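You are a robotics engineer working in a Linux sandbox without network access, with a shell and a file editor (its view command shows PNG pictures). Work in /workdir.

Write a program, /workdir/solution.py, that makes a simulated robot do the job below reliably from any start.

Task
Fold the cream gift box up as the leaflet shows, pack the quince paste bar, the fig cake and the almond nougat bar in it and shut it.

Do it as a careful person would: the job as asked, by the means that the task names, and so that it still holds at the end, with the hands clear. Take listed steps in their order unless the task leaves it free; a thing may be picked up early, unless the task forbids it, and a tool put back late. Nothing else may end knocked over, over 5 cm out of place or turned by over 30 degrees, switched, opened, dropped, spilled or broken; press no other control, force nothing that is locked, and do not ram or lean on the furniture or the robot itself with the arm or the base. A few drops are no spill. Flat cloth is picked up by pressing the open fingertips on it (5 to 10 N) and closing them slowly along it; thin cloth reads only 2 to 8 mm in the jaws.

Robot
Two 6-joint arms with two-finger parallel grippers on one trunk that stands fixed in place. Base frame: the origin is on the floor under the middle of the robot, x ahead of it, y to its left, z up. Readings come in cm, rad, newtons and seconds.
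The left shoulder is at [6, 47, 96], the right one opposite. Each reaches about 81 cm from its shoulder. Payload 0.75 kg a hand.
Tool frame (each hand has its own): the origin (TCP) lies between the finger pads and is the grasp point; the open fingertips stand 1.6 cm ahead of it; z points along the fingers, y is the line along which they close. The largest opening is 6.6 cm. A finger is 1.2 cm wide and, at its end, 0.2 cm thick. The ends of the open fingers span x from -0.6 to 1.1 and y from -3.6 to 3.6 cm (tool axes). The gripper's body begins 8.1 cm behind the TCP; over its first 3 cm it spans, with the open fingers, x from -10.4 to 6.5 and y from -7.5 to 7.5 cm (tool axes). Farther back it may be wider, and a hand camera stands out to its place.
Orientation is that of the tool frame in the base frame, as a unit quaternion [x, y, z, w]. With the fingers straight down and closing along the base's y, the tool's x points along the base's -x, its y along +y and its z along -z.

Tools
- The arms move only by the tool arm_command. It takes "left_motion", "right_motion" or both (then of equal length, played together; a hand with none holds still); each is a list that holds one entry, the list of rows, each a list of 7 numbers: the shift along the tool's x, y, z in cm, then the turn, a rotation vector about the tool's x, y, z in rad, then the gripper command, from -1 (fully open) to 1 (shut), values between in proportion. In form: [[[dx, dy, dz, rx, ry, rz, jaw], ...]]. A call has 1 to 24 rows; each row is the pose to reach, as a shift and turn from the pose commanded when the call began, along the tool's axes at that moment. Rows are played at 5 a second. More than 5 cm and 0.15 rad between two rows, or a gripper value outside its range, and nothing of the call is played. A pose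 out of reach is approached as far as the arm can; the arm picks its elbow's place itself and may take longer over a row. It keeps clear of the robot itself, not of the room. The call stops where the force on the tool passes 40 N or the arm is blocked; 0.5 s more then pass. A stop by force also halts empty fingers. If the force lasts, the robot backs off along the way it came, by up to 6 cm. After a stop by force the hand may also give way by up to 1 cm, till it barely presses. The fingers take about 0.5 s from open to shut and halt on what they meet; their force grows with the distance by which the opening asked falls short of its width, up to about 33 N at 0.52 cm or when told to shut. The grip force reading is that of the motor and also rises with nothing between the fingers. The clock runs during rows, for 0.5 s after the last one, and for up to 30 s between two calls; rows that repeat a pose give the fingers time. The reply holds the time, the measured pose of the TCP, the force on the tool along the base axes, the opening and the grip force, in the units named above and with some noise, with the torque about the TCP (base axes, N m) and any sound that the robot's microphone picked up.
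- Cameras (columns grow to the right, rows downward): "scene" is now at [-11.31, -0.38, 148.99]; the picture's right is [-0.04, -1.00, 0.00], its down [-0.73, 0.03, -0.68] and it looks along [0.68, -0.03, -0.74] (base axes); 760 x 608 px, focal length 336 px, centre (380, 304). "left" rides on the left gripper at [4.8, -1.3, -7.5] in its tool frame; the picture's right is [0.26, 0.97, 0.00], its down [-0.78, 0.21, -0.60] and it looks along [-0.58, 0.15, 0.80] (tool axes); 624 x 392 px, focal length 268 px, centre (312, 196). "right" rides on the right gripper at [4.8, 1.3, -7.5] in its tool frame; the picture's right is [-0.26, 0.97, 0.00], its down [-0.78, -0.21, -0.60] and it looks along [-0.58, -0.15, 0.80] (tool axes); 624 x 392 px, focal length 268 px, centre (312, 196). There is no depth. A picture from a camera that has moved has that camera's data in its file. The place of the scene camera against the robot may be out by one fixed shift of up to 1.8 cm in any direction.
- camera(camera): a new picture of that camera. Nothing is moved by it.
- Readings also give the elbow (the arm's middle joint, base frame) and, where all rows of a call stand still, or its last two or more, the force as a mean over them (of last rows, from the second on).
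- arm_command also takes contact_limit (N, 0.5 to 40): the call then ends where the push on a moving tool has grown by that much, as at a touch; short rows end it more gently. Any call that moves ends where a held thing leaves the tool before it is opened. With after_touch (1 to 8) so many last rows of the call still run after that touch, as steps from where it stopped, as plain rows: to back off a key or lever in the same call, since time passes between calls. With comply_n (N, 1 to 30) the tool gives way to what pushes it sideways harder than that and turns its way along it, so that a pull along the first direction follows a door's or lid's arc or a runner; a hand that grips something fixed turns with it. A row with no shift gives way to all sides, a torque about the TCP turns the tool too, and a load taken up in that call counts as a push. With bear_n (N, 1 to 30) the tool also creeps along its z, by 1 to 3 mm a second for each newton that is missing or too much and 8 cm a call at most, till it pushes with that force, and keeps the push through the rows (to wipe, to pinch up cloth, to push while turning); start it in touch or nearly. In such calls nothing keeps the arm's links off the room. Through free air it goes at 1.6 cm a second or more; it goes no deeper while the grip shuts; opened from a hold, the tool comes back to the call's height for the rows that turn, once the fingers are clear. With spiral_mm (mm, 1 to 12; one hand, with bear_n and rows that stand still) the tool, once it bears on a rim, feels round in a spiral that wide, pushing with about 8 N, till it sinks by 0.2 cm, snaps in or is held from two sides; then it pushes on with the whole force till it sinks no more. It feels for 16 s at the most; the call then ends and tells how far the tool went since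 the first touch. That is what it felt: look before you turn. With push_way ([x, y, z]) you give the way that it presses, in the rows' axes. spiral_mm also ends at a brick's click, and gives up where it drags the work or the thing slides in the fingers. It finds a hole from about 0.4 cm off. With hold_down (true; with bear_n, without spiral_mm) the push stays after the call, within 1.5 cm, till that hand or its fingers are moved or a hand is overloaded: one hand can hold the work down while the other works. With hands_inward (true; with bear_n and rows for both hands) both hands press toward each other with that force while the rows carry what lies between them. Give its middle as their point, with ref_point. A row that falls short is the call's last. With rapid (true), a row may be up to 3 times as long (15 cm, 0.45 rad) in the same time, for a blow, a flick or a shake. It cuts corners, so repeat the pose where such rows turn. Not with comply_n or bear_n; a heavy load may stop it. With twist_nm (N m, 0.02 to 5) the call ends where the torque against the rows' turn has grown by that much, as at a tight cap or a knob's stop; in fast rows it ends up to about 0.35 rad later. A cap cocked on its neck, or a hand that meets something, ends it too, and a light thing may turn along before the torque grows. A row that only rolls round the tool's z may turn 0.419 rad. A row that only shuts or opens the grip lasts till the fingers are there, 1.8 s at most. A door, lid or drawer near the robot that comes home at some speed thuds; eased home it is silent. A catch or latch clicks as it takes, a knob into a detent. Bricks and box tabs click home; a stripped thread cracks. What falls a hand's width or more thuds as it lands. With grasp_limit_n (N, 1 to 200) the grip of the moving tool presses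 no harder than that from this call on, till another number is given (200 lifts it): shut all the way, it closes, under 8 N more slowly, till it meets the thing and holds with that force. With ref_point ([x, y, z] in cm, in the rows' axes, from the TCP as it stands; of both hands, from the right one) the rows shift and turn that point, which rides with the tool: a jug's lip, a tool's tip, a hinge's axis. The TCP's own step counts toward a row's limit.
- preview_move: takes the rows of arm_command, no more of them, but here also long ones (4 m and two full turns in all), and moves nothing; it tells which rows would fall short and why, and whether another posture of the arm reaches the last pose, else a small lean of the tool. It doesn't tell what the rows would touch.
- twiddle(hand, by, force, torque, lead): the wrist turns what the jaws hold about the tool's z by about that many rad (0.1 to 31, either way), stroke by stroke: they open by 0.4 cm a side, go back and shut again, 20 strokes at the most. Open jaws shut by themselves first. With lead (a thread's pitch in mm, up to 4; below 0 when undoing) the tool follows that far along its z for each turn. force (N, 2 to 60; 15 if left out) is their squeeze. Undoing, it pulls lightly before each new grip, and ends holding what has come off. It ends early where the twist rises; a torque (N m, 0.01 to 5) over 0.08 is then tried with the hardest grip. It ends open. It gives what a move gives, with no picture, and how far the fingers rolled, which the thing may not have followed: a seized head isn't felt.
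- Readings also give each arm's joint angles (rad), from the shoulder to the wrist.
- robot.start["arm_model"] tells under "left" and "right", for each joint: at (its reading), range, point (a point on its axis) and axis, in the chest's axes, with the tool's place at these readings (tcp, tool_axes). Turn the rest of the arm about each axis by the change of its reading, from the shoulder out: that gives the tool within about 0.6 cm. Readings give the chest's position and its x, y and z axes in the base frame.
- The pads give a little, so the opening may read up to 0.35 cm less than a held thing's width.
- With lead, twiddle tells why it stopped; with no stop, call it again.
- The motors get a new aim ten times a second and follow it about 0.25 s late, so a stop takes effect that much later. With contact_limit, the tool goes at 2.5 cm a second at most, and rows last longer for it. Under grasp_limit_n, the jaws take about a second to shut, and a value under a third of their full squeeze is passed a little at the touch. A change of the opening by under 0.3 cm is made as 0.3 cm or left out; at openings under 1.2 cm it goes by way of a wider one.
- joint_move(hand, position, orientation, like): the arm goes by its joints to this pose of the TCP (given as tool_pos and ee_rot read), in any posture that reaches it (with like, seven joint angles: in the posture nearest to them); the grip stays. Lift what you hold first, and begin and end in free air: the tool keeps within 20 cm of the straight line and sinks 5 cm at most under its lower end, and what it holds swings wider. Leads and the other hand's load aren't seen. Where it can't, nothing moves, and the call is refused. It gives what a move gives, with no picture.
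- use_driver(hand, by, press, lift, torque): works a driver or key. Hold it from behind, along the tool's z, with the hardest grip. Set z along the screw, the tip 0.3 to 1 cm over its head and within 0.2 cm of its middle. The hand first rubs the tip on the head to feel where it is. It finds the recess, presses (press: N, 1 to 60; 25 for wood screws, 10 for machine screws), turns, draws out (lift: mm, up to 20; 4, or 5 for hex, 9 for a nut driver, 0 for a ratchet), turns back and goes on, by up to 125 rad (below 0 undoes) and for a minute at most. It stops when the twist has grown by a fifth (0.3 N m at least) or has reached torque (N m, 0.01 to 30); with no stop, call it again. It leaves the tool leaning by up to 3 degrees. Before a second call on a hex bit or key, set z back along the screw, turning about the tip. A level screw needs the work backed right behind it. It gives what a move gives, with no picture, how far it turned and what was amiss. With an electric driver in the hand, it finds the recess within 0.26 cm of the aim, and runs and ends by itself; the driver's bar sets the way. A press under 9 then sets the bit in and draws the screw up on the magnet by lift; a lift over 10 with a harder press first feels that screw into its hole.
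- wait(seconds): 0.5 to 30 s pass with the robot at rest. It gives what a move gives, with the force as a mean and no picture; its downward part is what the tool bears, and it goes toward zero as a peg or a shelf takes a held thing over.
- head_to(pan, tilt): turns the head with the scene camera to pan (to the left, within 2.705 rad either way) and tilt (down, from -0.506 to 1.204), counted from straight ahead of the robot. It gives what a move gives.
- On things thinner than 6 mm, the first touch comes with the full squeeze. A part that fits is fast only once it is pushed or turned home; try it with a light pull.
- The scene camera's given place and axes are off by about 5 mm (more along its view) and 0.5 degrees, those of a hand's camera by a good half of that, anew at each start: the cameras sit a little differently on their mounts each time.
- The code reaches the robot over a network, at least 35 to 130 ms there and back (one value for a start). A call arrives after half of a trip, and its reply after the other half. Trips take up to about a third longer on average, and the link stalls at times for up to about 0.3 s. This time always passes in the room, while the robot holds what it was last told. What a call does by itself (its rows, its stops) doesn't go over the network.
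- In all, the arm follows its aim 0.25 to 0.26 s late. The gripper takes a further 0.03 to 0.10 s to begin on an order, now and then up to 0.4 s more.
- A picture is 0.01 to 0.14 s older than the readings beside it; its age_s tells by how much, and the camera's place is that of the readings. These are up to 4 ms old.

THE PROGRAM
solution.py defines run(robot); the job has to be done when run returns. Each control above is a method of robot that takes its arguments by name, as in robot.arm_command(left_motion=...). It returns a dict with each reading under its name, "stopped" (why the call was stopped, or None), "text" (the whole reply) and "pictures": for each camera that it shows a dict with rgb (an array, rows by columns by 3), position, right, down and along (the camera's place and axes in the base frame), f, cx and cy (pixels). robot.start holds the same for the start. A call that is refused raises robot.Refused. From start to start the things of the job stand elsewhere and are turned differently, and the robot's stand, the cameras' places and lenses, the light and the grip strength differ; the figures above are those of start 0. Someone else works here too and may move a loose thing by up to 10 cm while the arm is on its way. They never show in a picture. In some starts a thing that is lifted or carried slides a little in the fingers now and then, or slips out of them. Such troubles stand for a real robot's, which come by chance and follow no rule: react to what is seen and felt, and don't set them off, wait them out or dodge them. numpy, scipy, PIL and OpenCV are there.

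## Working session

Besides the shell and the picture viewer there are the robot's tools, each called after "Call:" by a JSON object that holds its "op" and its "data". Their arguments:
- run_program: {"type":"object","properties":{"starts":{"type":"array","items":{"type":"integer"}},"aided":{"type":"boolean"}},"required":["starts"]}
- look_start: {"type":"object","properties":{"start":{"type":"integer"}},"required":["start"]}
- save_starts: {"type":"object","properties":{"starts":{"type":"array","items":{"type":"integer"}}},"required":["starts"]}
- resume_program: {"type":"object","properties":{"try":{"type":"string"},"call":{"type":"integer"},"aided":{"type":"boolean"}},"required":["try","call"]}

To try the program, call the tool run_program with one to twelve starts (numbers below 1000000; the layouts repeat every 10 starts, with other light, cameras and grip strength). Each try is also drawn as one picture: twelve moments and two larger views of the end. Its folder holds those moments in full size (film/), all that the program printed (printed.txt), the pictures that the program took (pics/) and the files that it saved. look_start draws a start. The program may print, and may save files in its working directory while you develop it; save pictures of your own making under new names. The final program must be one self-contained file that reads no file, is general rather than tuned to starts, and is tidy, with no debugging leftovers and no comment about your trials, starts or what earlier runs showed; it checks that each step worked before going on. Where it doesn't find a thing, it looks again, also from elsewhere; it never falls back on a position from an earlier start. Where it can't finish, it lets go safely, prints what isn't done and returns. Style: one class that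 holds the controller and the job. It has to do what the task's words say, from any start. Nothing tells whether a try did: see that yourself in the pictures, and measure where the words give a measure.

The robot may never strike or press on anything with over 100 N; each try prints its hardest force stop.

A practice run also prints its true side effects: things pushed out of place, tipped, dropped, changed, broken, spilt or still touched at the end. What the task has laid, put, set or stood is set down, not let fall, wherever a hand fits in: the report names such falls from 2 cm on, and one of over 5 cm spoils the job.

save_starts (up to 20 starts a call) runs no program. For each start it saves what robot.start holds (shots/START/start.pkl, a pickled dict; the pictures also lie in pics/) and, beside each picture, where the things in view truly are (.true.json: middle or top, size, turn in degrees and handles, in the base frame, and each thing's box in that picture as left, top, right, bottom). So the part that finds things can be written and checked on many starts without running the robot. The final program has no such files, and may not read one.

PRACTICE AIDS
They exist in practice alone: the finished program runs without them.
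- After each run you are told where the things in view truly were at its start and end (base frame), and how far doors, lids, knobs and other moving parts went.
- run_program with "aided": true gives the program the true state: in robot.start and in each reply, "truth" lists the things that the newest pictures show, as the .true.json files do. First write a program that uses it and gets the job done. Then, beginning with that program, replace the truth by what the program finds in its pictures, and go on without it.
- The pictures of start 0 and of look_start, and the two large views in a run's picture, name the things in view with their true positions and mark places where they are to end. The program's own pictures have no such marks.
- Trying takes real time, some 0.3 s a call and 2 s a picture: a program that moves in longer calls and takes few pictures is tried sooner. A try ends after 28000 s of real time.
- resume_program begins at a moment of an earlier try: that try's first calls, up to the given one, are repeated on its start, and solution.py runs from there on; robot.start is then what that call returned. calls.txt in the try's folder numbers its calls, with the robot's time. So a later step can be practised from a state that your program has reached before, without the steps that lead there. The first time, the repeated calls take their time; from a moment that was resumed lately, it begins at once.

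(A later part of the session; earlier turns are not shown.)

Call:
{"op": "run_program", "data": {"starts": [50,51,52,53,54,55,56,57,58,59], "aided": false}}

```text
start 50: the program ran to its end; ended at 982 s after 545 calls; force stops 0; side effects: none; picture: runs/092_start50/film.png
truly, at the start (base frame, cm): cream gift box middle [48.4, -1.8, 74.1], turned 120.0 degrees; quince paste bar middle [40.0, 30.3, 75.0], turned 85.0 degrees; cream gift box inside top [48.1, -2.0, 74.3], turned 120.0 degrees; fig cake middle [51.2, 41.6, 75.0], turned -37.0 degrees; almond nougat bar middle [66.9, -39.6, 75.0], turned 100.0 degrees; cream gift box lid middle [34.1, -10.3, 74.1], turned to -0.0 degrees (shut 90.0, open 0.0); cream gift box tuck flap middle [27.3, -14.2, 74.1], turned to -0.0 degrees (shut 90.0, open 0.0); cream gift box left lid wing middle [39.6, -19.9, 74.1], turned to 0.0 degrees (shut 90.0, open 0.0); cream gift box back wall middle [41.2, -6.1, 74.1], turned to -0.0 degrees (shut 90.0, open 0.0); cream gift box right lid wing middle [28.3, -0.7, 74.1], turned to 0.0 degrees (shut 90.0, open 0.0); cream gift box right inner wall middle [38.9, 14.5, 74.1], turned to 0.0 degrees (shut 90.0, open 0.0); cream gift box left back ear middle [47.6, -16.8, 74.1], turned to 0.0 degrees (shut 90.0, open 0.0); cream gift box right wall top middle [40.3, 11.9, 74.1], turned to 0.0 degrees (shut 90.0, open 0.0); cream gift box right back ear middle [35.0, 4.8, 74.1], turned to 0.0 degrees (shut 90.0, open 0.0); cream gift box right outer wall middle [41.9, 9.4, 74.1], turned to 0.0 degrees (shut 90.0, open 0.0); cream gift box right front ear middle [49.2, 13.1, 74.1], turned to -0.0 degrees (shut 90.0, open 0.0)
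truly, at the end (base frame, cm): cream gift box left wall top middle [37.3, 9.8, 79.4], turned to 93.6 degrees (shut 90.0, open 0.0); cream gift box right wall top middle [38.4, -10.2, 79.4], turned to 92.6 degrees (shut 90.0, open 0.0); cream gift box left outer wall middle [37.3, 10.1, 76.8], turned to 89.5 degrees (shut 90.0, open 0.0); cream gift box right outer wall middle [38.5, -10.5, 76.8], turned to 89.5 degrees (shut 90.0, open 0.0); cream gift box left inner wall middle [37.4, 9.4, 76.8], turned to 85.6 degrees (shut 90.0, open 0.0); cream gift box right inner wall middle [38.4, -9.8, 76.8], turned to 86.6 degrees (shut 90.0, open 0.0); cream gift box left lid wing middle [37.4, 8.5, 77.3], turned to 103.3 degrees (shut 90.0, open 0.0)
truly, parts that move: cream gift box lid turns from 90 (shut) to 0 (open) degrees: -0 at the start, -0 to 91 on the way, 91 at the end; cream gift box tuck flap turns from 90 (shut) to 0 (open) degrees: -0 at the start, -2.2 to 120.3 on the way, 88.6 at the end; cream gift box left lid wing turns from 90 (shut) to 0 (open) degrees: 0 at the start, -1.1 to 172 on the way, 103.3 at the end; cream gift box back wall turns from 90 (shut) to 0 (open) degrees: -0 at the start, -0 to 91.5 on the way, 91.4 at the end; cream gift box right lid wing turns from 90 (shut) to 0 (open) degrees: 0 at the start, -8.8 to 172 on the way, 100.5 at the end; cream gift box right inner wall turns from 90 (shut) to 0 (open) degrees: 0 at the start, -0.1 to 108.7 on the way, 86.6 at the end; cream gift box left back ear turns from 90 (shut) to 0 (open) degrees: 0 at the start, -38.9 to 150.7 on the way, 89.5 at the end; cream gift box right wall top turns from 90 (shut) to 0 (open) degrees: 0 at the start, -0.1 to 97.5 on the way, 92.6 at the end
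The box is folded, packed and shut.

start 51: the program ran to its end; ended at 891 s after 512 calls; force stops 0; side effects: none; picture: runs/092_start51/film.png
truly, at the start (base frame, cm): cream gift box middle [47.6, -7.7, 74.1], turned 72.0 degrees; quince paste bar middle [32.7, 29.9, 75.0], turned -76.0 degrees; cream gift box inside top [47.2, -7.6, 74.3], turned 72.0 degrees; fig cake middle [44.8, 33.4, 75.0], turned -57.0 degrees; almond nougat bar middle [34.9, -42.9, 75.0], turned -22.0 degrees; cream gift box left lid wing middle [28.2, -13.2, 74.1], turned to 0.0 degrees (shut 90.0, open 0.0); cream gift box left back ear middle [35.9, -17.1, 74.1], turned to 0.0 degrees (shut 90.0, open 0.0); cream gift box lid middle [31.7, -2.6, 74.1], turned to -0.0 degrees (shut 90.0, open 0.0); cream gift box back wall middle [39.6, -5.1, 74.1], turned to -0.0 degrees (shut 90.0, open 0.0); cream gift box left outer wall middle [43.6, -20.1, 74.1], turned to -0.0 degrees (shut 90.0, open 0.0); cream gift box tuck flap middle [24.2, -0.2, 74.1], turned to -0.0 degrees (shut 90.0, open 0.0); cream gift box right lid wing middle [35.0, 8.0, 74.1], turned to 0.0 degrees (shut 90.0, open 0.0); cream gift box left wall top middle [42.7, -22.9, 74.1], turned to 0.0 degrees (shut 90.0, open 0.0); cream gift box left inner wall middle [41.8, -25.7, 74.1], turned to 0.0 degrees (shut 90.0, open 0.0); cream gift box right back ear middle [43.5, 6.8, 74.1], turned to 0.0 degrees (shut 90.0, open 0.0); cream gift box left front ear middle [51.7, -22.1, 74.1], turned to -0.0 degrees (shut 90.0, open 0.0)
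truly, at the end (base frame, cm): cream gift box left wall top middle [35.4, 11.0, 79.4], turned to 93.6 degrees (shut 90.0, open 0.0); cream gift box left outer wall middle [35.4, 11.4, 76.8], turned to 89.5 degrees (shut 90.0, open 0.0); cream gift box left inner wall middle [35.5, 10.7, 76.8], turned to 85.6 degrees (shut 90.0, open 0.0); cream gift box left lid wing middle [35.5, 9.8, 77.3], turned to 103.3 degrees (shut 90.0, open 0.0); cream gift box right wall top middle [37.1, -8.9, 79.4], turned to 93.5 degrees (shut 90.0, open 0.0); cream gift box right outer wall middle [37.1, -9.3, 76.8], turned to 89.5 degrees (shut 90.0, open 0.0); cream gift box right inner wall middle [37.1, -8.6, 76.8], turned to 85.7 degrees (shut 90.0, open 0.0)
truly, parts that move: cream gift box left lid wing turns from 90 (shut) to 0 (open) degrees: 0 at the start, -4 to 172 on the way, 103.3 at the end; cream gift box left back ear turns from 90 (shut) to 0 (open) degrees: 0 at the start, -31.5 to 155.5 on the way, 89.5 at the end; cream gift box lid turns from 90 (shut) to 0 (open) degrees: -0 at the start, -0 to 91.1 on the way, 91.1 at the end; cream gift box back wall turns from 90 (shut) to 0 (open) degrees: -0 at the start, -0 to 91.5 on the way, 91.3 at the end; cream gift box left outer wall turns from 90 (shut) to 0 (open) degrees: -0 at the start, -0 to 90.6 on the way, 89.5 at the end; cream gift box tuck flap turns from 90 (shut) to 0 (open) degrees: -0 at the start, -1.4 to 120.1 on the way, 88.4 at the end; cream gift box right lid wing turns from 90 (shut) to 0 (open) degrees: 0 at the start, -1.5 to 172 on the way, 99.9 at the end; cream gift box left wall top turns from 90 (shut) to 0 (open) degrees: 0 at the start, -0.1 to 98.1 on the way, 93.6 at the end
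The box is folded, packed and shut.

start 52: the program ran to its end; ended at 935 s after 529 calls; force stops 0; side effects: none; picture: runs/092_start52/film.png
truly, at the start (base frame, cm): cream gift box middle [36.6, -7.9, 74.1], turned -44.0 degrees; quince paste bar middle [27.1, 31.3, 75.0], turned 73.0 degrees; cream gift box inside top [36.8, -7.6, 74.3], turned -44.0 degrees; fig cake middle [53.3, 30.1, 75.0], turned 14.0 degrees; almond nougat bar middle [26.2, -26.9, 75.0], turned -43.0 degrees; cream gift box left lid wing middle [40.3, 11.9, 74.1], turned to 0.0 degrees (shut 90.0, open 0.0); cream gift box front wall middle [30.7, -13.9, 74.1], turned to 0.0 degrees (shut 90.0, open 0.0); cream gift box left back ear middle [33.4, 6.8, 74.1], turned to 0.0 degrees (shut 90.0, open 0.0); cream gift box right front ear middle [39.8, -22.5, 74.1], turned to -0.0 degrees (shut 90.0, open 0.0); cream gift box left front ear middle [21.8, -5.1, 74.1], turned to -0.0 degrees (shut 90.0, open 0.0); cream gift box right outer wall middle [45.9, -16.9, 74.1], turned to -0.0 degrees (shut 90.0, open 0.0); cream gift box back wall middle [42.4, -1.8, 74.1], turned to -0.0 degrees (shut 90.0, open 0.0); cream gift box lid middle [48.2, 4.1, 74.1], turned to -0.0 degrees (shut 90.0, open 0.0); cream gift box left outer wall middle [27.2, 1.2, 74.1], turned to -0.0 degrees (shut 90.0, open 0.0); cream gift box tuck flap middle [53.7, 9.7, 74.1], turned to -0.0 degrees (shut 90.0, open 0.0); cream gift box left wall top middle [25.1, 3.3, 74.1], turned to 0.0 degrees (shut 90.0, open 0.0)
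truly, at the end (base frame, cm): cream gift box left wall top middle [35.9, 10.9, 79.4], turned to 93.5 degrees (shut 90.0, open 0.0); cream gift box left outer wall middle [35.9, 11.3, 76.8], turned to 89.5 degrees (shut 90.0, open 0.0); cream gift box right wall top middle [38.0, -9.0, 79.4], turned to 92.8 degrees (shut 90.0, open 0.0); cream gift box left inner wall middle [36.0, 10.5, 76.8], turned to 85.7 degrees (shut 90.0, open 0.0); cream gift box left lid wing middle [36.0, 9.7, 77.3], turned to 103.3 degrees (shut 90.0, open 0.0); cream gift box right outer wall middle [38.0, -9.3, 76.8], turned to 89.5 degrees (shut 90.0, open 0.0); cream gift box right inner wall middle [37.9, -8.6, 76.8], turned to 86.4 degrees (shut 90.0, open 0.0)
truly, parts that move: cream gift box left lid wing turns from 90 (shut) to 0 (open) degrees: 0 at the start, -1 to 172 on the way, 103.3 at the end; cream gift box front wall turns from 90 (shut) to 0 (open) degrees: 0 at the start, 0 to 137.6 on the way, 89.1 at the end; cream gift box left back ear turns from 90 (shut) to 0 (open) degrees: 0 at the start, -34 to 153.7 on the way, 89.5 at the end; cream gift box right front ear turns from 90 (shut) to 0 (open) degrees: -0 at the start, -2.2 to 155.7 on the way, 89.5 at the end; cream gift box left front ear turns from 90 (shut) to 0 (open) degrees: -0 at the start, -2.6 to 150.1 on the way, 89.5 at the end; cream gift box right outer wall turns from 90 (shut) to 0 (open) degrees: -0 at the start, -0.1 to 90.5 on the way, 89.5 at the end; cream gift box back wall turns from 90 (shut) to 0 (open) degrees: -0 at the start, -0 to 99.9 on the way, 91.2 at the end; cream gift box lid turns from 90 (shut) to 0 (open) degrees: -0 at the start, -0 to 91.1 on the way, 91.1 at the end
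The box is folded, packed and shut.

start 53: the program ran to its end; ended at 938 s after 529 calls; force stops 0; side effects: none; picture: runs/092_start53/film.png
truly, at the start (base frame, cm): cream gift box middle [30.9, 16.6, 74.1], turned -117.0 degrees; quince paste bar middle [55.2, 33.1, 75.0], turned -3.0 degrees; cream gift box inside top [31.3, 16.5, 74.3], turned -117.0 degrees; fig cake middle [33.7, 40.4, 75.0], turned 36.0 degrees; almond nougat bar middle [23.1, -28.1, 75.0], turned 67.0 degrees; cream gift box right outer wall middle [25.0, 5.0, 74.1], turned to -0.0 degrees (shut 90.0, open 0.0); cream gift box right back ear middle [32.6, 1.7, 74.1], turned to 0.0 degrees (shut 90.0, open 0.0); cream gift box right wall top middle [23.7, 2.4, 74.1], turned to 0.0 degrees (shut 90.0, open 0.0); cream gift box right inner wall middle [22.4, -0.2, 74.1], turned to 0.0 degrees (shut 90.0, open 0.0); cream gift box right lid wing middle [40.9, -0.9, 74.1], turned to 0.0 degrees (shut 90.0, open 0.0); cream gift box back wall middle [38.4, 12.8, 74.1], turned to -0.0 degrees (shut 90.0, open 0.0); cream gift box front wall middle [23.4, 20.4, 74.1], turned to 0.0 degrees (shut 90.0, open 0.0); cream gift box lid middle [45.8, 9.1, 74.1], turned to -0.0 degrees (shut 90.0, open 0.0); cream gift box left front ear middle [29.2, 31.5, 74.1], turned to -0.0 degrees (shut 90.0, open 0.0); cream gift box left inner wall middle [39.4, 33.5, 74.1], turned to 0.0 degrees (shut 90.0, open 0.0); cream gift box left wall top middle [38.1, 30.9, 74.1], turned to 0.0 degrees (shut 90.0, open 0.0)
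truly, at the end (base frame, cm): cream gift box left wall top middle [36.3, 10.8, 79.4], turned to 93.4 degrees (shut 90.0, open 0.0); cream gift box left outer wall middle [36.3, 11.1, 76.8], turned to 89.5 degrees (shut 90.0, open 0.0); cream gift box right wall top middle [38.7, -9.1, 79.4], turned to 93.6 degrees (shut 90.0, open 0.0); cream gift box left inner wall middle [36.4, 10.4, 76.8], turned to 85.8 degrees (shut 90.0, open 0.0); cream gift box left lid wing middle [36.4, 9.6, 77.3], turned to 103.3 degrees (shut 90.0, open 0.0); cream gift box right outer wall middle [38.7, -9.4, 76.8], turned to 89.5 degrees (shut 90.0, open 0.0); cream gift box right inner wall middle [38.6, -8.7, 76.8], turned to 85.6 degrees (shut 90.0, open 0.0)
truly, parts that move: cream gift box right outer wall turns from 90 (shut) to 0 (open) degrees: -0 at the start, -0 to 90.5 on the way, 89.5 at the end; cream gift box right back ear turns from 90 (shut) to 0 (open) degrees: 0 at the start, -59.9 to 156.1 on the way, 89.5 at the end; cream gift box right wall top turns from 90 (shut) to 0 (open) degrees: 0 at the start, -0.1 to 98.2 on the way, 93.6 at the end; cream gift box right inner wall turns from 90 (shut) to 0 (open) degrees: 0 at the start, -0.1 to 109.9 on the way, 85.6 at the end; cream gift box right lid wing turns from 90 (shut) to 0 (open) degrees: 0 at the start, -1.5 to 172 on the way, 100.6 at the end; cream gift box back wall turns from 90 (shut) to 0 (open) degrees: -0 at the start, -0 to 91.5 on the way, 91.4 at the end; cream gift box front wall turns from 90 (shut) to 0 (open) degrees: 0 at the start, 0 to 137.1 on the way, 89.1 at the end; cream gift box lid turns from 90 (shut) to 0 (open) degrees: -0 at the start, -0 to 91 on the way, 91 at the end
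The box is folded, packed and shut.

start 54: the program ran to its end; ended at 884 s after 512 calls; force stops 0; side effects: none; picture: runs/092_start54/film.png
truly, at the start (base frame, cm): cream gift box middle [41.7, 4.0, 74.1], turned 58.0 degrees; quince paste bar middle [36.4, 33.7, 75.0], turned -92.0 degrees; cream gift box inside top [41.4, 4.2, 74.3], turned 58.0 degrees; fig cake middle [47.3, 35.9, 75.0], turned 32.0 degrees; almond nougat bar middle [36.7, -27.5, 75.0], turned 77.0 degrees; cream gift box left outer wall middle [34.8, -7.0, 74.1], turned to -0.0 degrees (shut 90.0, open 0.0); cream gift box left wall top middle [33.2, -9.5, 74.1], turned to 0.0 degrees (shut 90.0, open 0.0); cream gift box left back ear middle [28.1, -2.1, 74.1], turned to 0.0 degrees (shut 90.0, open 0.0); cream gift box right inner wall middle [51.9, 20.0, 74.1], turned to 0.0 degrees (shut 90.0, open 0.0); cream gift box left inner wall middle [31.6, -12.0, 74.1], turned to 0.0 degrees (shut 90.0, open 0.0); cream gift box left front ear middle [42.0, -11.0, 74.1], turned to -0.0 degrees (shut 90.0, open 0.0); cream gift box right back ear middle [41.4, 19.0, 74.1], turned to 0.0 degrees (shut 90.0, open 0.0); cream gift box right wall top middle [50.3, 17.5, 74.1], turned to 0.0 degrees (shut 90.0, open 0.0); cream gift box back wall middle [34.6, 8.5, 74.1], turned to -0.0 degrees (shut 90.0, open 0.0); cream gift box right lid wing middle [33.5, 22.4, 74.1], turned to 0.0 degrees (shut 90.0, open 0.0); cream gift box right outer wall middle [48.7, 15.0, 74.1], turned to -0.0 degrees (shut 90.0, open 0.0)
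truly, at the end (base frame, cm): cream gift box left wall top middle [35.6, 10.8, 79.4], turned to 93.2 degrees (shut 90.0, open 0.0); cream gift box right wall top middle [36.3, -9.2, 79.4], turned to 93.6 degrees (shut 90.0, open 0.0); cream gift box left outer wall middle [35.6, 11.1, 76.8], turned to 89.5 degrees (shut 90.0, open 0.0); cream gift box left inner wall middle [35.6, 10.4, 76.8], turned to 86.1 degrees (shut 90.0, open 0.0); cream gift box left lid wing middle [35.6, 9.5, 77.3], turned to 103.3 degrees (shut 90.0, open 0.0); cream gift box right outer wall middle [36.3, -9.6, 76.8], turned to 89.5 degrees (shut 90.0, open 0.0); cream gift box right inner wall middle [36.3, -8.9, 76.8], turned to 85.6 degrees (shut 90.0, open 0.0)
truly, parts that move: cream gift box left outer wall turns from 90 (shut) to 0 (open) degrees: -0 at the start, -0.2 to 90.6 on the way, 89.5 at the end; cream gift box left wall top turns from 90 (shut) to 0 (open) degrees: 0 at the start, 0 to 98.9 on the way, 93.2 at the end; cream gift box left back ear turns from 90 (shut) to 0 (open) degrees: 0 at the start, -30.2 to 155.4 on the way, 89.5 at the end; cream gift box right inner wall turns from 90 (shut) to 0 (open) degrees: 0 at the start, 0 to 110.1 on the way, 85.6 at the end; cream gift box left inner wall turns from 90 (shut) to 0 (open) degrees: 0 at the start, 0 to 110.2 on the way, 86.1 at the end; cream gift box left front ear turns from 90 (shut) to 0 (open) degrees: -0 at the start, -2.2 to 150.9 on the way, 89.5 at the end; cream gift box right back ear turns from 90 (shut) to 0 (open) degrees: 0 at the start, -55.7 to 155 on the way, 89.5 at the end; cream gift box right wall top turns from 90 (shut) to 0 (open) degrees: 0 at the start, 0 to 98.9 on the way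, 93.6 at the end
The box is folded, packed and shut.

start 55: the program ran to its end; ended at 998 s after 554 calls; force stops 0; side effects: none; picture: runs/092_start55/film.png
truly, at the start (base frame, cm): cream gift box middle [48.5, 5.8, 74.1], turned 57.0 degrees; quince paste bar middle [44.3, 40.0, 75.0], turned -64.0 degrees; cream gift box inside top [48.2, 6.0, 74.3], turned 57.0 degrees; fig cake middle [32.2, 31.6, 75.0], turned 17.0 degrees; almond nougat bar middle [43.9, -26.6, 75.0], turned 55.0 degrees; cream gift box left back ear middle [34.8, -0.2, 74.1], turned to 0.0 degrees (shut 90.0, open 0.0); cream gift box left wall top middle [39.8, -7.6, 74.1], turned to 0.0 degrees (shut 90.0, open 0.0); cream gift box left inner wall middle [38.2, -10.0, 74.1], turned to 0.0 degrees (shut 90.0, open 0.0); cream gift box left outer wall middle [41.5, -5.1, 74.1], turned to -0.0 degrees (shut 90.0, open 0.0); cream gift box left lid wing middle [28.4, 5.6, 74.1], turned to 0.0 degrees (shut 90.0, open 0.0); cream gift box left front ear middle [48.7, -9.2, 74.1], turned to -0.0 degrees (shut 90.0, open 0.0); cream gift box right lid wing middle [40.5, 24.3, 74.1], turned to 0.0 degrees (shut 90.0, open 0.0); cream gift box tuck flap middle [28.0, 19.2, 74.1], turned to -0.0 degrees (shut 90.0, open 0.0); cream gift box back wall middle [41.5, 10.4, 74.1], turned to -0.0 degrees (shut 90.0, open 0.0); cream gift box lid middle [34.6, 14.9, 74.1], turned to -0.0 degrees (shut 90.0, open 0.0); cream gift box right back ear middle [48.4, 20.8, 74.1], turned to 0.0 degrees (shut 90.0, open 0.0)
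truly, at the end (base frame, cm): cream gift box left wall top middle [36.4, 10.2, 79.4], turned to 93.6 degrees (shut 90.0, open 0.0); cream gift box right wall top middle [38.5, -9.8, 79.4], turned to 93.5 degrees (shut 90.0, open 0.0); cream gift box left outer wall middle [36.3, 10.5, 76.8], turned to 89.5 degrees (shut 90.0, open 0.0); cream gift box left inner wall middle [36.4, 9.8, 76.8], turned to 85.6 degrees (shut 90.0, open 0.0); cream gift box right outer wall middle [38.5, -10.1, 76.8], turned to 89.5 degrees (shut 90.0, open 0.0); cream gift box left lid wing middle [36.5, 8.9, 77.3], turned to 103.3 degrees (shut 90.0, open 0.0); cream gift box right inner wall middle [38.4, -9.4, 76.8], turned to 85.7 degrees (shut 90.0, open 0.0)
truly, parts that move: cream gift box left back ear turns from 90 (shut) to 0 (open) degrees: 0 at the start, -27.7 to 156.8 on the way, 89.5 at the end; cream gift box left wall top turns from 90 (shut) to 0 (open) degrees: 0 at the start, 0 to 98.1 on the way, 93.6 at the end; cream gift box left inner wall turns from 90 (shut) to 0 (open) degrees: 0 at the start, 0 to 110.4 on the way, 85.6 at the end; cream gift box left outer wall turns from 90 (shut) to 0 (open) degrees: -0 at the start, -0.1 to 90.6 on the way, 89.5 at the end; cream gift box left lid wing turns from 90 (shut) to 0 (open) degrees: 0 at the start, -5 to 172 on the way, 103.3 at the end; cream gift box left front ear turns from 90 (shut) to 0 (open) degrees: -0 at the start, -2 to 147.9 on the way, 89.5 at the end; cream gift box right lid wing turns from 90 (shut) to 0 (open) degrees: 0 at the start, -1.5 to 172 on the way, 100 at the end; cream gift box tuck flap turns from 90 (shut) to 0 (open) degrees: -0 at the start, -2.1 to 118.3 on the way, 88.5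 at the end
The box is folded, packed and shut.

start 56: the program ran to its end; ended at 855 s after 487 calls; force stops 0; side effects: none; picture: runs/092_start56/film.png
truly, at the start (base frame, cm): cream gift box middle [31.7, 9.9, 74.1], turned -87.0 degrees; quince paste bar middle [37.3, 34.9, 75.0], turned -173.0 degrees; cream gift box inside top [32.1, 9.9, 74.3], turned -87.0 degrees; fig cake middle [52.8, 33.3, 75.0], turned 13.0 degrees; almond nougat bar middle [44.0, -31.8, 75.0], turned -18.0 degrees; cream gift box right outer wall middle [32.3, -3.1, 74.1], turned to -0.0 degrees (shut 90.0, open 0.0); cream gift box right front ear middle [24.0, -3.0, 74.1], turned to -0.0 degrees (shut 90.0, open 0.0); cream gift box right wall top middle [32.4, -6.1, 74.1], turned to 0.0 degrees (shut 90.0, open 0.0); cream gift box right inner wall middle [32.6, -9.0, 74.1], turned to 0.0 degrees (shut 90.0, open 0.0); cream gift box right back ear middle [40.5, -2.2, 74.1], turned to 0.0 degrees (shut 90.0, open 0.0); cream gift box front wall middle [23.3, 9.5, 74.1], turned to 0.0 degrees (shut 90.0, open 0.0); cream gift box left outer wall middle [31.0, 22.9, 74.1], turned to -0.0 degrees (shut 90.0, open 0.0); cream gift box left wall top middle [30.9, 25.8, 74.1], turned to 0.0 degrees (shut 90.0, open 0.0); cream gift box left back ear middle [39.3, 22.8, 74.1], turned to 0.0 degrees (shut 90.0, open 0.0); cream gift box left inner wall middle [30.8, 28.8, 74.1], turned to 0.0 degrees (shut 90.0, open 0.0); cream gift box back wall middle [40.1, 10.3, 74.1], turned to -0.0 degrees (shut 90.0, open 0.0)
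truly, at the end (base frame, cm): cream gift box left wall top middle [36.7, 10.6, 79.4], turned to 93.2 degrees (shut 90.0, open 0.0); cream gift box right wall top middle [37.8, -9.4, 79.4], turned to 93.1 degrees (shut 90.0, open 0.0); cream gift box left outer wall middle [36.7, 10.9, 76.8], turned to 89.5 degrees (shut 90.0, open 0.0); cream gift box left inner wall middle [36.7, 10.2, 76.8], turned to 86.1 degrees (shut 90.0, open 0.0); cream gift box right outer wall middle [37.8, -9.7, 76.8], turned to 89.5 degrees (shut 90.0, open 0.0); cream gift box left lid wing middle [36.7, 9.3, 77.3], turned to 103.3 degrees (shut 90.0, open 0.0); cream gift box right inner wall middle [37.8, -9.0, 76.8], turned to 86.2 degrees (shut 90.0, open 0.0)
truly, parts that move: cream gift box right outer wall turns from 90 (shut) to 0 (open) degrees: -0 at the start, -0.1 to 90.5 on the way, 89.5 at the end; cream gift box right front ear turns from 90 (shut) to 0 (open) degrees: -0 at the start, -3 to 152.9 on the way, 89.5 at the end; cream gift box right wall top turns from 90 (shut) to 0 (open) degrees: 0 at the start, 0 to 98.8 on the way, 93.1 at the end; cream gift box right inner wall turns from 90 (shut) to 0 (open) degrees: 0 at the start, -0.1 to 111.1 on the way, 86.2 at the end; cream gift box right back ear turns from 90 (shut) to 0 (open) degrees: 0 at the start, -59.8 to 155.6 on the way, 89.5 at the end; cream gift box front wall turns from 90 (shut) to 0 (open) degrees: 0 at the start, 0 to 138.3 on the way, 89.1 at the end; cream gift box left outer wall turns from 90 (shut) to 0 (open) degrees: -0 at the start, -0 to 90.6 on the way, 89.5 at the end; cream gift box left wall top turns from 90 (shut) to 0 (open) degrees: 0 at the start, -0.1 to 97.9 on the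 way, 93.2 at the end
The box is folded, packed and shut.

start 57: the program ran to its end; ended at 846 s after 493 calls; force stops 0; side effects: none; picture: runs/092_start57/film.png
truly, at the start (base frame, cm): cream gift box middle [37.3, -10.1, 74.1], turned -60.0 degrees; quince paste bar middle [36.7, 33.9, 75.0], turned -105.0 degrees; cream gift box inside top [37.6, -9.9, 74.3], turned -60.0 degrees; fig cake middle [46.9, 31.6, 75.0], turned 27.0 degrees; almond nougat bar middle [30.0, -37.5, 75.0], turned -171.0 degrees; cream gift box left inner wall middle [27.8, 6.3, 74.1], turned to 0.0 degrees (shut 90.0, open 0.0); cream gift box left back ear middle [38.2, 4.9, 74.1], turned to 0.0 degrees (shut 90.0, open 0.0); cream gift box front wall middle [30.1, -14.3, 74.1], turned to 0.0 degrees (shut 90.0, open 0.0); cream gift box left wall top middle [29.3, 3.8, 74.1], turned to 0.0 degrees (shut 90.0, open 0.0); cream gift box left outer wall middle [30.8, 1.2, 74.1], turned to -0.0 degrees (shut 90.0, open 0.0); cream gift box left lid wing middle [46.2, 8.0, 74.1], turned to 0.0 degrees (shut 90.0, open 0.0); cream gift box right front ear middle [36.4, -25.0, 74.1], turned to -0.0 degrees (shut 90.0, open 0.0); cream gift box right outer wall middle [43.8, -21.3, 74.1], turned to -0.0 degrees (shut 90.0, open 0.0); cream gift box left front ear middle [23.9, -3.4, 74.1], turned to -0.0 degrees (shut 90.0, open 0.0); cream gift box back wall middle [44.6, -5.8, 74.1], turned to -0.0 degrees (shut 90.0, open 0.0); cream gift box right wall top middle [45.3, -23.9, 74.1], turned to 0.0 degrees (shut 90.0, open 0.0)
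truly, at the end (base frame, cm): cream gift box left wall top middle [36.1, 11.2, 79.4], turned to 93.2 degrees (shut 90.0, open 0.0); cream gift box left outer wall middle [36.1, 11.5, 76.8], turned to 89.5 degrees (shut 90.0, open 0.0); cream gift box right wall top middle [37.2, -8.8, 79.4], turned to 92.8 degrees (shut 90.0, open 0.0); cream gift box left inner wall middle [36.2, 10.8, 76.8], turned to 86.0 degrees (shut 90.0, open 0.0); cream gift box left lid wing middle [36.2, 9.9, 77.3], turned to 103.3 degrees (shut 90.0, open 0.0); cream gift box right outer wall middle [37.2, -9.1, 76.8], turned to 89.5 degrees (shut 90.0, open 0.0); cream gift box right inner wall middle [37.2, -8.4, 76.8], turned to 86.4 degrees (shut 90.0, open 0.0)
truly, parts that move: cream gift box left inner wall turns from 90 (shut) to 0 (open) degrees: 0 at the start, 0 to 111 on the way, 86 at the end; cream gift box left back ear turns from 90 (shut) to 0 (open) degrees: 0 at the start, -37.1 to 159.2 on the way, 89.5 at the end; cream gift box front wall turns from 90 (shut) to 0 (open) degrees: 0 at the start, 0 to 114.9 on the way, 89.1 at the end; cream gift box left wall top turns from 90 (shut) to 0 (open) degrees: 0 at the start, 0 to 98.2 on the way, 93.2 at the end; cream gift box left outer wall turns from 90 (shut) to 0 (open) degrees: -0 at the start, -0.8 to 90.6 on the way, 89.5 at the end; cream gift box left lid wing turns from 90 (shut) to 0 (open) degrees: 0 at the start, -4 to 172 on the way, 103.3 at the end; cream gift box right front ear turns from 90 (shut) to 0 (open) degrees: -0 at the start, -0 to 150.7 on the way, 89.5 at the end; cream gift box right outer wall turns from 90 (shut) to 0 (open) degrees: -0 at the start, -3.8 to 90.5 on the way, 89.5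 at the end
The box is folded, packed and shut.

start 58: the program ran to its end; ended at 873 s after 507 calls; force stops 0; side effects: none; picture: runs/092_start58/film.png
truly, at the start (base frame, cm): cream gift box middle [35.8, -1.9, 74.1], turned -126.0 degrees; quince paste bar middle [28.2, 29.0, 75.0], turned -36.0 degrees; cream gift box inside top [36.2, -2.1, 74.3], turned -126.0 degrees; fig cake middle [62.7, 31.8, 75.0], turned -33.0 degrees; almond nougat bar middle [37.6, -28.0, 75.0], turned 18.0 degrees; cream gift box right outer wall middle [28.3, -12.4, 74.1], turned to -0.0 degrees (shut 90.0, open 0.0); cream gift box right back ear middle [35.2, -16.9, 74.1], turned to 0.0 degrees (shut 90.0, open 0.0); cream gift box right wall top middle [26.5, -14.9, 74.1], turned to 0.0 degrees (shut 90.0, open 0.0); cream gift box back wall middle [42.7, -6.8, 74.1], turned to -0.0 degrees (shut 90.0, open 0.0); cream gift box right inner wall middle [24.8, -17.2, 74.1], turned to 0.0 degrees (shut 90.0, open 0.0); cream gift box right front ear middle [21.8, -7.2, 74.1], turned to -0.0 degrees (shut 90.0, open 0.0); cream gift box front wall middle [29.0, 3.0, 74.1], turned to 0.0 degrees (shut 90.0, open 0.0); cream gift box right lid wing middle [43.0, -20.7, 74.1], turned to 0.0 degrees (shut 90.0, open 0.0); cream gift box lid middle [49.4, -11.6, 74.1], turned to -0.0 degrees (shut 90.0, open 0.0); cream gift box left front ear middle [36.4, 13.1, 74.1], turned to -0.0 degrees (shut 90.0, open 0.0); cream gift box left outer wall middle [43.4, 8.7, 74.1], turned to -0.0 degrees (shut 90.0, open 0.0)
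truly, at the end (base frame, cm): cream gift box left wall top middle [36.0, 10.8, 79.4], turned to 93.1 degrees (shut 90.0, open 0.0); cream gift box left outer wall middle [35.9, 11.1, 76.8], turned to 89.5 degrees (shut 90.0, open 0.0); cream gift box left inner wall middle [36.0, 10.4, 76.8], turned to 86.1 degrees (shut 90.0, open 0.0); cream gift box right wall top middle [37.3, -9.2, 79.4], turned to 93.6 degrees (shut 90.0, open 0.0); cream gift box left lid wing middle [36.0, 9.5, 77.3], turned to 103.3 degrees (shut 90.0, open 0.0); cream gift box right outer wall middle [37.3, -9.6, 76.8], turned to 89.5 degrees (shut 90.0, open 0.0); cream gift box right inner wall middle [37.3, -8.8, 76.8], turned to 85.7 degrees (shut 90.0, open 0.0)
truly, parts that move: cream gift box right outer wall turns from 90 (shut) to 0 (open) degrees: -0 at the start, -0.1 to 90.5 on the way, 89.5 at the end; cream gift box right back ear turns from 90 (shut) to 0 (open) degrees: 0 at the start, -64.3 to 155.6 on the way, 89.5 at the end; cream gift box right wall top turns from 90 (shut) to 0 (open) degrees: 0 at the start, -0.1 to 98.2 on the way, 93.6 at the end; cream gift box back wall turns from 90 (shut) to 0 (open) degrees: -0 at the start, -0 to 91.5 on the way, 91.4 at the end; cream gift box right inner wall turns from 90 (shut) to 0 (open) degrees: 0 at the start, 0 to 110.3 on the way, 85.7 at the end; cream gift box right front ear turns from 90 (shut) to 0 (open) degrees: -0 at the start, -2.1 to 151.8 on the way, 89.5 at the end; cream gift box front wall turns from 90 (shut) to 0 (open) degrees: 0 at the start, 0 to 137.5 on the way, 89 at the end; cream gift box right lid wing turns from 90 (shut) to 0 (open) degrees: 0 at the start, -1.3 to 172 on the way, 100.1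 at the end
The box is folded, packed and shut.

start 59: the program ran to its end; ended at 863 s after 497 calls; force stops 0; side effects: none; picture: runs/092_start59/film.png
truly, at the start (base frame, cm): cream gift box middle [32.5, 8.6, 74.1], turned -163.0 degrees; quince paste bar middle [30.5, 33.7, 75.0], turned -9.0 degrees; cream gift box inside top [32.6, 8.2, 74.3], turned -163.0 degrees; fig cake middle [51.5, 35.0, 75.0], turned -149.0 degrees; almond nougat bar middle [42.2, -29.0, 75.0], turned 20.0 degrees; cream gift box lid middle [37.5, -7.3, 74.1], turned to -0.0 degrees (shut 90.0, open 0.0); cream gift box back wall middle [35.0, 0.6, 74.1], turned to -0.0 degrees (shut 90.0, open 0.0); cream gift box right lid wing middle [26.9, -10.7, 74.1], turned to 0.0 degrees (shut 90.0, open 0.0); cream gift box tuck flap middle [39.8, -14.8, 74.1], turned to -0.0 degrees (shut 90.0, open 0.0); cream gift box right back ear middle [23.0, -3.0, 74.1], turned to 0.0 degrees (shut 90.0, open 0.0); cream gift box left lid wing middle [48.1, -4.1, 74.1], turned to 0.0 degrees (shut 90.0, open 0.0); cream gift box left back ear middle [46.9, 4.5, 74.1], turned to 0.0 degrees (shut 90.0, open 0.0); cream gift box right outer wall middle [20.1, 4.7, 74.1], turned to -0.0 degrees (shut 90.0, open 0.0); cream gift box left outer wall middle [44.9, 12.5, 74.1], turned to -0.0 degrees (shut 90.0, open 0.0); cream gift box left front ear middle [41.9, 20.3, 74.1], turned to -0.0 degrees (shut 90.0, open 0.0); cream gift box front wall middle [30.0, 16.6, 74.1], turned to 0.0 degrees (shut 90.0, open 0.0)
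truly, at the end (base frame, cm): cream gift box left wall top middle [37.0, 10.4, 79.4], turned to 93.6 degrees (shut 90.0, open 0.0); cream gift box right wall top middle [38.0, -9.6, 79.4], turned to 93.5 degrees (shut 90.0, open 0.0); cream gift box left outer wall middle [37.0, 10.7, 76.8], turned to 89.5 degrees (shut 90.0, open 0.0); cream gift box left inner wall middle [37.0, 10.0, 76.8], turned to 85.6 degrees (shut 90.0, open 0.0); cream gift box left lid wing middle [37.0, 9.1, 77.3], turned to 103.3 degrees (shut 90.0, open 0.0); cream gift box right outer wall middle [38.0, -10.0, 76.8], turned to 89.5 degrees (shut 90.0, open 0.0); cream gift box right inner wall middle [38.0, -9.2, 76.8], turned to 85.7 degrees (shut 90.0, open 0.0)
truly, parts that move: cream gift box lid turns from 90 (shut) to 0 (open) degrees: -0 at the start, -1.9 to 91 on the way, 90.9 at the end; cream gift box back wall turns from 90 (shut) to 0 (open) degrees: -0 at the start, -0 to 91.5 on the way, 91.4 at the end; cream gift box right lid wing turns from 90 (shut) to 0 (open) degrees: 0 at the start, -1.4 to 172 on the way, 99.9 at the end; cream gift box tuck flap turns from 90 (shut) to 0 (open) degrees: -0 at the start, -0.1 to 122.6 on the way, 88.6 at the end; cream gift box right back ear turns from 90 (shut) to 0 (open) degrees: 0 at the start, -60.6 to 154.6 on the way, 89.5 at the end; cream gift box left lid wing turns from 90 (shut) to 0 (open) degrees: 0 at the start, -0.9 to 172 on the way, 103.3 at the end; cream gift box left back ear turns from 90 (shut) to 0 (open) degrees: 0 at the start, -33.3 to 158 on the way, 89.5 at the end; cream gift box right outer wall turns from 90 (shut) to 0 (open) degrees: -0 at the start, -0.1 to 90.5 on the way, 89.5 at the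 end
The box is folded, packed and shut.
```

View /workdir/runs/092_start55/film.png

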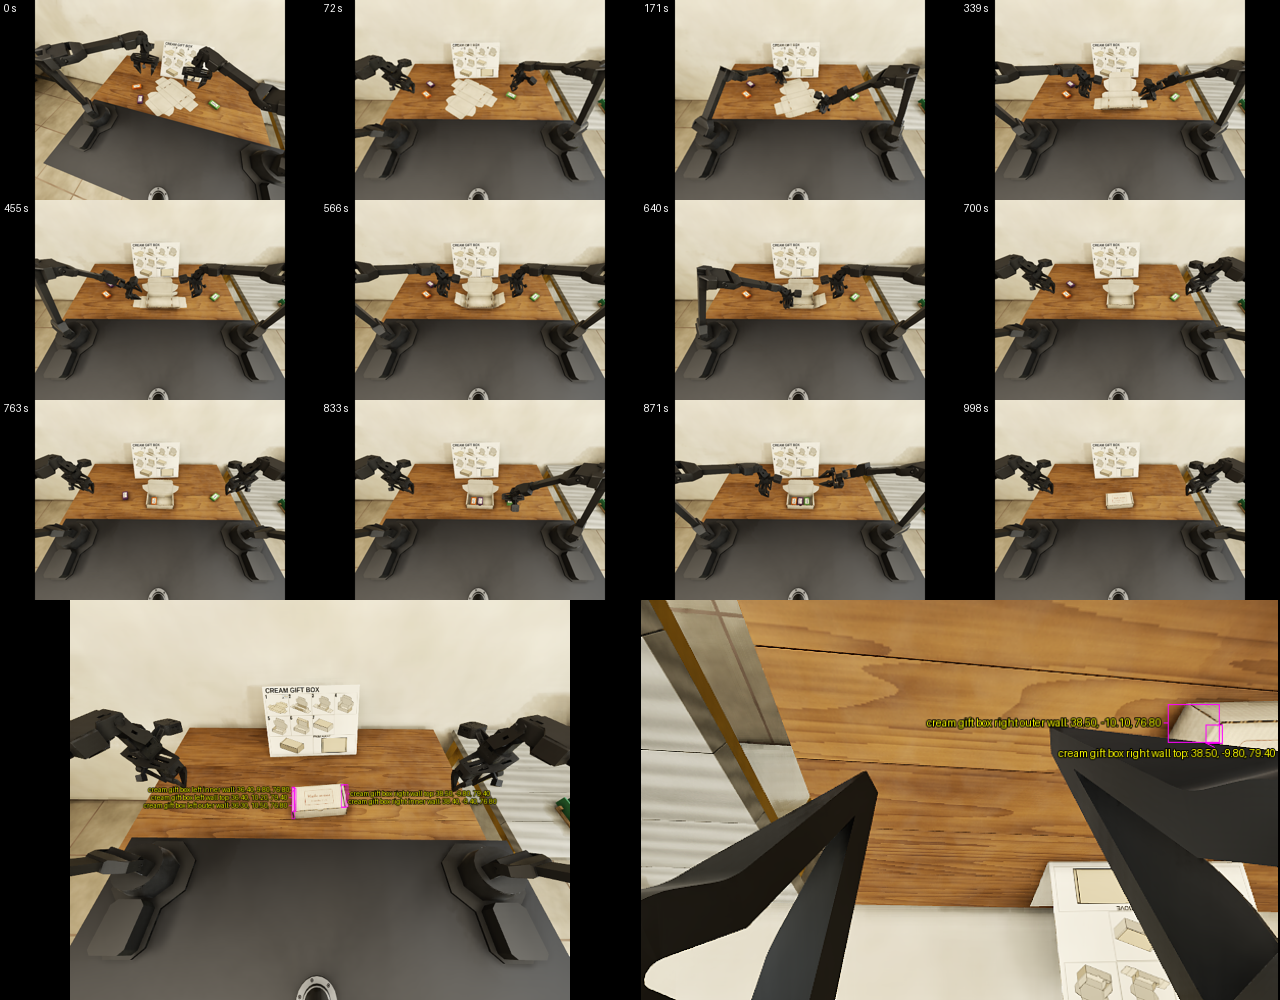

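```bash
cd /workdir && mkdir -p /tmp/src_092 && cp src/*.py /tmp/src_092/ && cat src/z_dev.py && cat dev/shut.py dev/shut2.py && cat dev/logs.sh && ls runs/092_start55 && ls v | head -30
```

```text
import os, pickle, base64, time, traceback
np.set_printoptions(precision=2,suppress=True,linewidth=200)
def short(n): return n.replace('right ','R').replace('left ','L').replace('front ear','fe').replace('back ear','be')
class Counter:
    def __init__(s,r,n): s.r=r; s.n=n; s.start=r.start; s.Refused=r.Refused; s.T={}; s.seen=[]; s.fresh=set(); s.f=open('log.txt','w'); s.note(r.start)
    def note(s,r):
        if r.get('truth') and r.get('pictures'):
            s.seen=[]
            for t in r['truth']:
                n=t['name'].replace('cream gift box ','').replace('cream gift box','box').replace(' wall','').replace('lid wing','wing').replace(' flap',''); s.T[n]=t; s.seen.append(n); s.fresh.add(n)
    def __getattr__(s,k):
        def f(**kw):
            s.n+=1; r=getattr(s.r,k)(**kw)
            if k=='preview_move': return r
            if k!='camera': s.fresh=set()
            s.note(r)
            extra=[l for l in r.get('text','').split('\n') if l.strip() and not l.startswith(('stops so','t:','left_','right_','chest','head','left joints','right joints','truth'))]
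            if k!='camera' and (extra or r.get('stopped')): print(f'   #{s.n} TEXT',str(extra)[:300],file=s.f); s.f.flush()
            return r
        return f
class Dev(BoxPacker):
    def log(s,*a): print(f"#{s.robot.n} {s.reading['t']:.0f}s",*a,file=s.robot.f); s.robot.f.flush()
    def mark(s,name):
        name=name.replace('the ','').replace(' ','_')
        while os.path.exists(f'state_{name}.pkl') and not getattr(s,'dry',0): name+='+'
        st={k:v for k,v in s.__dict__.items() if k not in('robot','reading','dry','VERB','note') and not callable(v)}
        pickle.dump((s.robot.n,st),open(f'state_{name}.pkl','wb')); s.log('MARK',name)
    def truth(s,tag='',cam='scene',take=True):
        if take: s.take(cam)
        T=s.robot.T
        if 'box' in T:
            b=T['box']; s.log('TRUE',tag,b['centre'],b['yaw'],b['tilt'],{n:round(T[n]['now']) for n in s.robot.seen if 'now' in T[n] and abs(T[n]['now'])>1.5})
    def note(s,tag,*names,cams=('scene',)):
        for c in cams: s.robot.camera(camera=c)
        T=s.robot.T
        def derive():
            b=T.get('box',{})
            for w,sg in (('front',-1),('back',1)):
                if w in s.robot.fresh or not b or b['centre']==0: continue
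                es=[]
                for h in HANDS:
                    n=f'{h} {w} ear'
                    if n in s.robot.fresh:
                        v=sg*(rz(-b['yaw'])@(np.array(T[n]['centre'])-b['centre']))[1]-5.75; bb=2.75*sind(T[n]['now'])
                        es.append(np.degrees(np.arccos(np.clip(v/np.hypot(2.68,bb),-1,1))-np.arctan2(bb,2.68)))
                if es: T[w]={'now':np.mean(es)+0.0,'derived':1}; s.robot.fresh.add(w)
        for c in HANDS:
            if any(n not in s.robot.fresh for n in names): derive()
            if any(n not in s.robot.fresh for n in names): s.robot.camera(camera=c)
        derive(); b=T.get('box',{})
        s.log('  ',tag,' '.join(short(n)+':'+(('~' if 'derived' in T[n] else '')+str(round(T[n]['now'])) if n in s.robot.fresh else '?') for n in names),'box',b.get('centre'),b.get('yaw'),*(['tilt',b['tilt']] if b.get('tilt') else []),'F',np.int32(rz(-s.yaw)@s.reading['left_contact_force']),np.int32(rz(-s.yaw)@s.reading['right_contact_force']))
    def keep(s,views,names):
        if getattr(s,'dry',0): return
        st={k:s.__dict__[k] for k in('origin','yaw','folds','offset','mount_error','far','table')}
        pickle.dump(([{k:(np.uint8(v.clip(0,255)) if k in('red','green','blue','card','wood') else v) for k,v in w.items() if k!='slopes'} for w in views],names,st,{n:s.robot.T[n] for n in s.robot.fresh}),open(f'insp_{s.robot.n}.pkl','wb'))
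    def inspect(s,*names): r=super().inspect(*names); s.report('INSPECT',names+('front','back')); return r
    def achieve(s,goal,step,check,*a):
        done=s.__dict__.setdefault('done',[])
        if goal in done: return
        def chk():
            ok=check()
            if ok: done.append(goal)
            s.mark(goal+('' if ok else ' failed')); return ok
        super().achieve(goal,step,chk,*a)
    def report(s,tag,free):
        T=s.robot.T; b=T.get('box')
        if b and b['centre']!=0: s.log('  ',tag,'at',s.origin[:2].round(1),'err',s.origin[:2]-b['centre'][:2],round(s.yaw-b['yaw'],1),' '.join(f"{short(k)}:{s.folds.get(k,0):.0f}/{round(T[k]['now']) if k in s.robot.fresh else '?'}" for k in s.folds if k in free or k in s.robot.fresh and abs(T[k]['now']-s.folds[k])>7))
    VERB=False; DATA=[]
    def play(s,paths,**k):
        ok=super().play(paths,**k)
        for h in paths: s.DATA.append((h,s.aim[h].copy(),s.joints(h),s.reading[h+'_contact_force'],s.reading.get(h+'_torque'),s.push[h]))
        return ok
    def work(s,h,*a,**k):
        super().work(h,*a,**k)
        if s.VERB:
            t,R=s.where(h); g,G=forward(h,s.goal[h]); B=rz(-s.yaw)
            s.log('      w goal',B@(g-s.origin),'err',B@(t-g),'rot',np.round(B@np.degrees(to_rotvec(R@G.T)),1),'push',np.round(B@s.push[h]),'F',np.round(B@s.reading[h+'_contact_force']),'holder err',B@(s.where(OTHER[h])[0]-forward(OTHER[h],s.goal[OTHER[h]])[0]),np.round(B@s.reading[OTHER[h]+'_contact_force']))
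    def see_packet(s,name,view,*a):
        p=super().see_packet(name,view,*a); t=s.robot.T.get(name)
        if p is None: s.log('   see',name[:3],view['camera'],'None',t and t['centre'])
        elif t and a: s.log('   see',name[:3],view['camera'],'err',p[:2]-t['centre'][:2],round(wrap(p[2]-t['yaw'],180),1))
        return p
    def pick(s,hand,name,*a):
        ok=super().pick(hand,name,*a); s.log('pick',name[:3],ok,'width',s.width(hand),'grip',s.reading.get(hand+'_grip_force')); return ok
    def in_place(s):
        ok=super().in_place()
        if not ok: s.truth('MOVED bare %.2f'%s.bare,take=False)
        elif s.bare>0.06: s.log('   confirm bare %.2f'%s.bare)
        return ok
    def look_into_box(s):
        r=super().look_into_box(); s.log('   in box',{k[:3]:round(v,1) for k,v in r.items()}); return r
    def carry(s,hand,name,place,way,*a):
        ok=super().carry(hand,name,place,way,*a); s.robot.camera(camera='scene'); t=s.robot.T.get(name,{}); s.log('carry',name[:3],ok,place,'->',way[-1][0][:2],'tilt %.0f slant %.0f lift %.1f'%(*np.degrees(np.arcsin(way[0][1][2,[1,0]])),(way[1][0]-way[0][0])[2]),'true',t.get('centre'),t.get('yaw'),t.get('tilt')); return ok
    def tipbox(s,h): return rz(-s.yaw)@(s.where(h)[0]-s.origin)
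    def calibrate(s):
        t=time.process_time(); fit=super().calibrate()
        s.log('CAL n',{c:sum(x['camera']==c for x in s.sightings) for c in s.mount_error},'chi %.2f max %.1f'%(np.sqrt(np.mean(fit.fun[30:]**2)),abs(fit.fun).max()),'box',s.origin,round(s.yaw,1),'cpu %.1f'%(time.process_time()-t))
        s.truth('cal',take=False)
    def drag(s,points,middle,turn):
        s.log('DRAG from',s.origin[:2],round(s.yaw),'turn %.0f'%turn,'to',middle[:2],{h:p[:2].tolist() for h,p in points.items()},'far',s.far); super().drag(points,middle,turn)
def run(robot):
    n,st=pickle.loads(base64.b64decode(STATE)) if STATE else (0,{})
    b=Dev(Counter(robot,n)); b.__dict__.update(st); b.VERB=False
    b.__dict__.setdefault('latched',set())
    import builtins; globals()['print']=lambda *a,**k: builtins.print(*a,**k) if k else b.log('PRINT',*a)
    try: script(b)
    except Exception: b.log('FAILED',traceback.format_exc()[-700:])
def script(b):
    b.ready=True; b.inspect('lid')
    for st in b.steps()[-3:]:
        b.achieve(st[0],st[1],(lambda c=st[2]: c() or 1))
def script(b):
    b.ready=True; b.VERB=True
    for st in b.steps()[-1:]:
        b.achieve(st[0],st[1],(lambda c=st[2]: c() or 1))
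# usage: logs.sh [prefix] [grep pattern]
p=${1:-$(ls /workdir/runs | tail -1 | cut -c1-3)}; [ "$p" = "-" ] && p=$(ls /workdir/runs | tail -1 | cut -c1-3)
for d in /workdir/runs/${p}_*; do echo "== $(basename $d)"; grep -E "${2:-.}" $d/log.txt | cut -c1-260; done
calls.txt
film
film.png
pics
printed.txt
solution.py
a.png
b.png
b1.png
c.png
m0.png
m1.png
```

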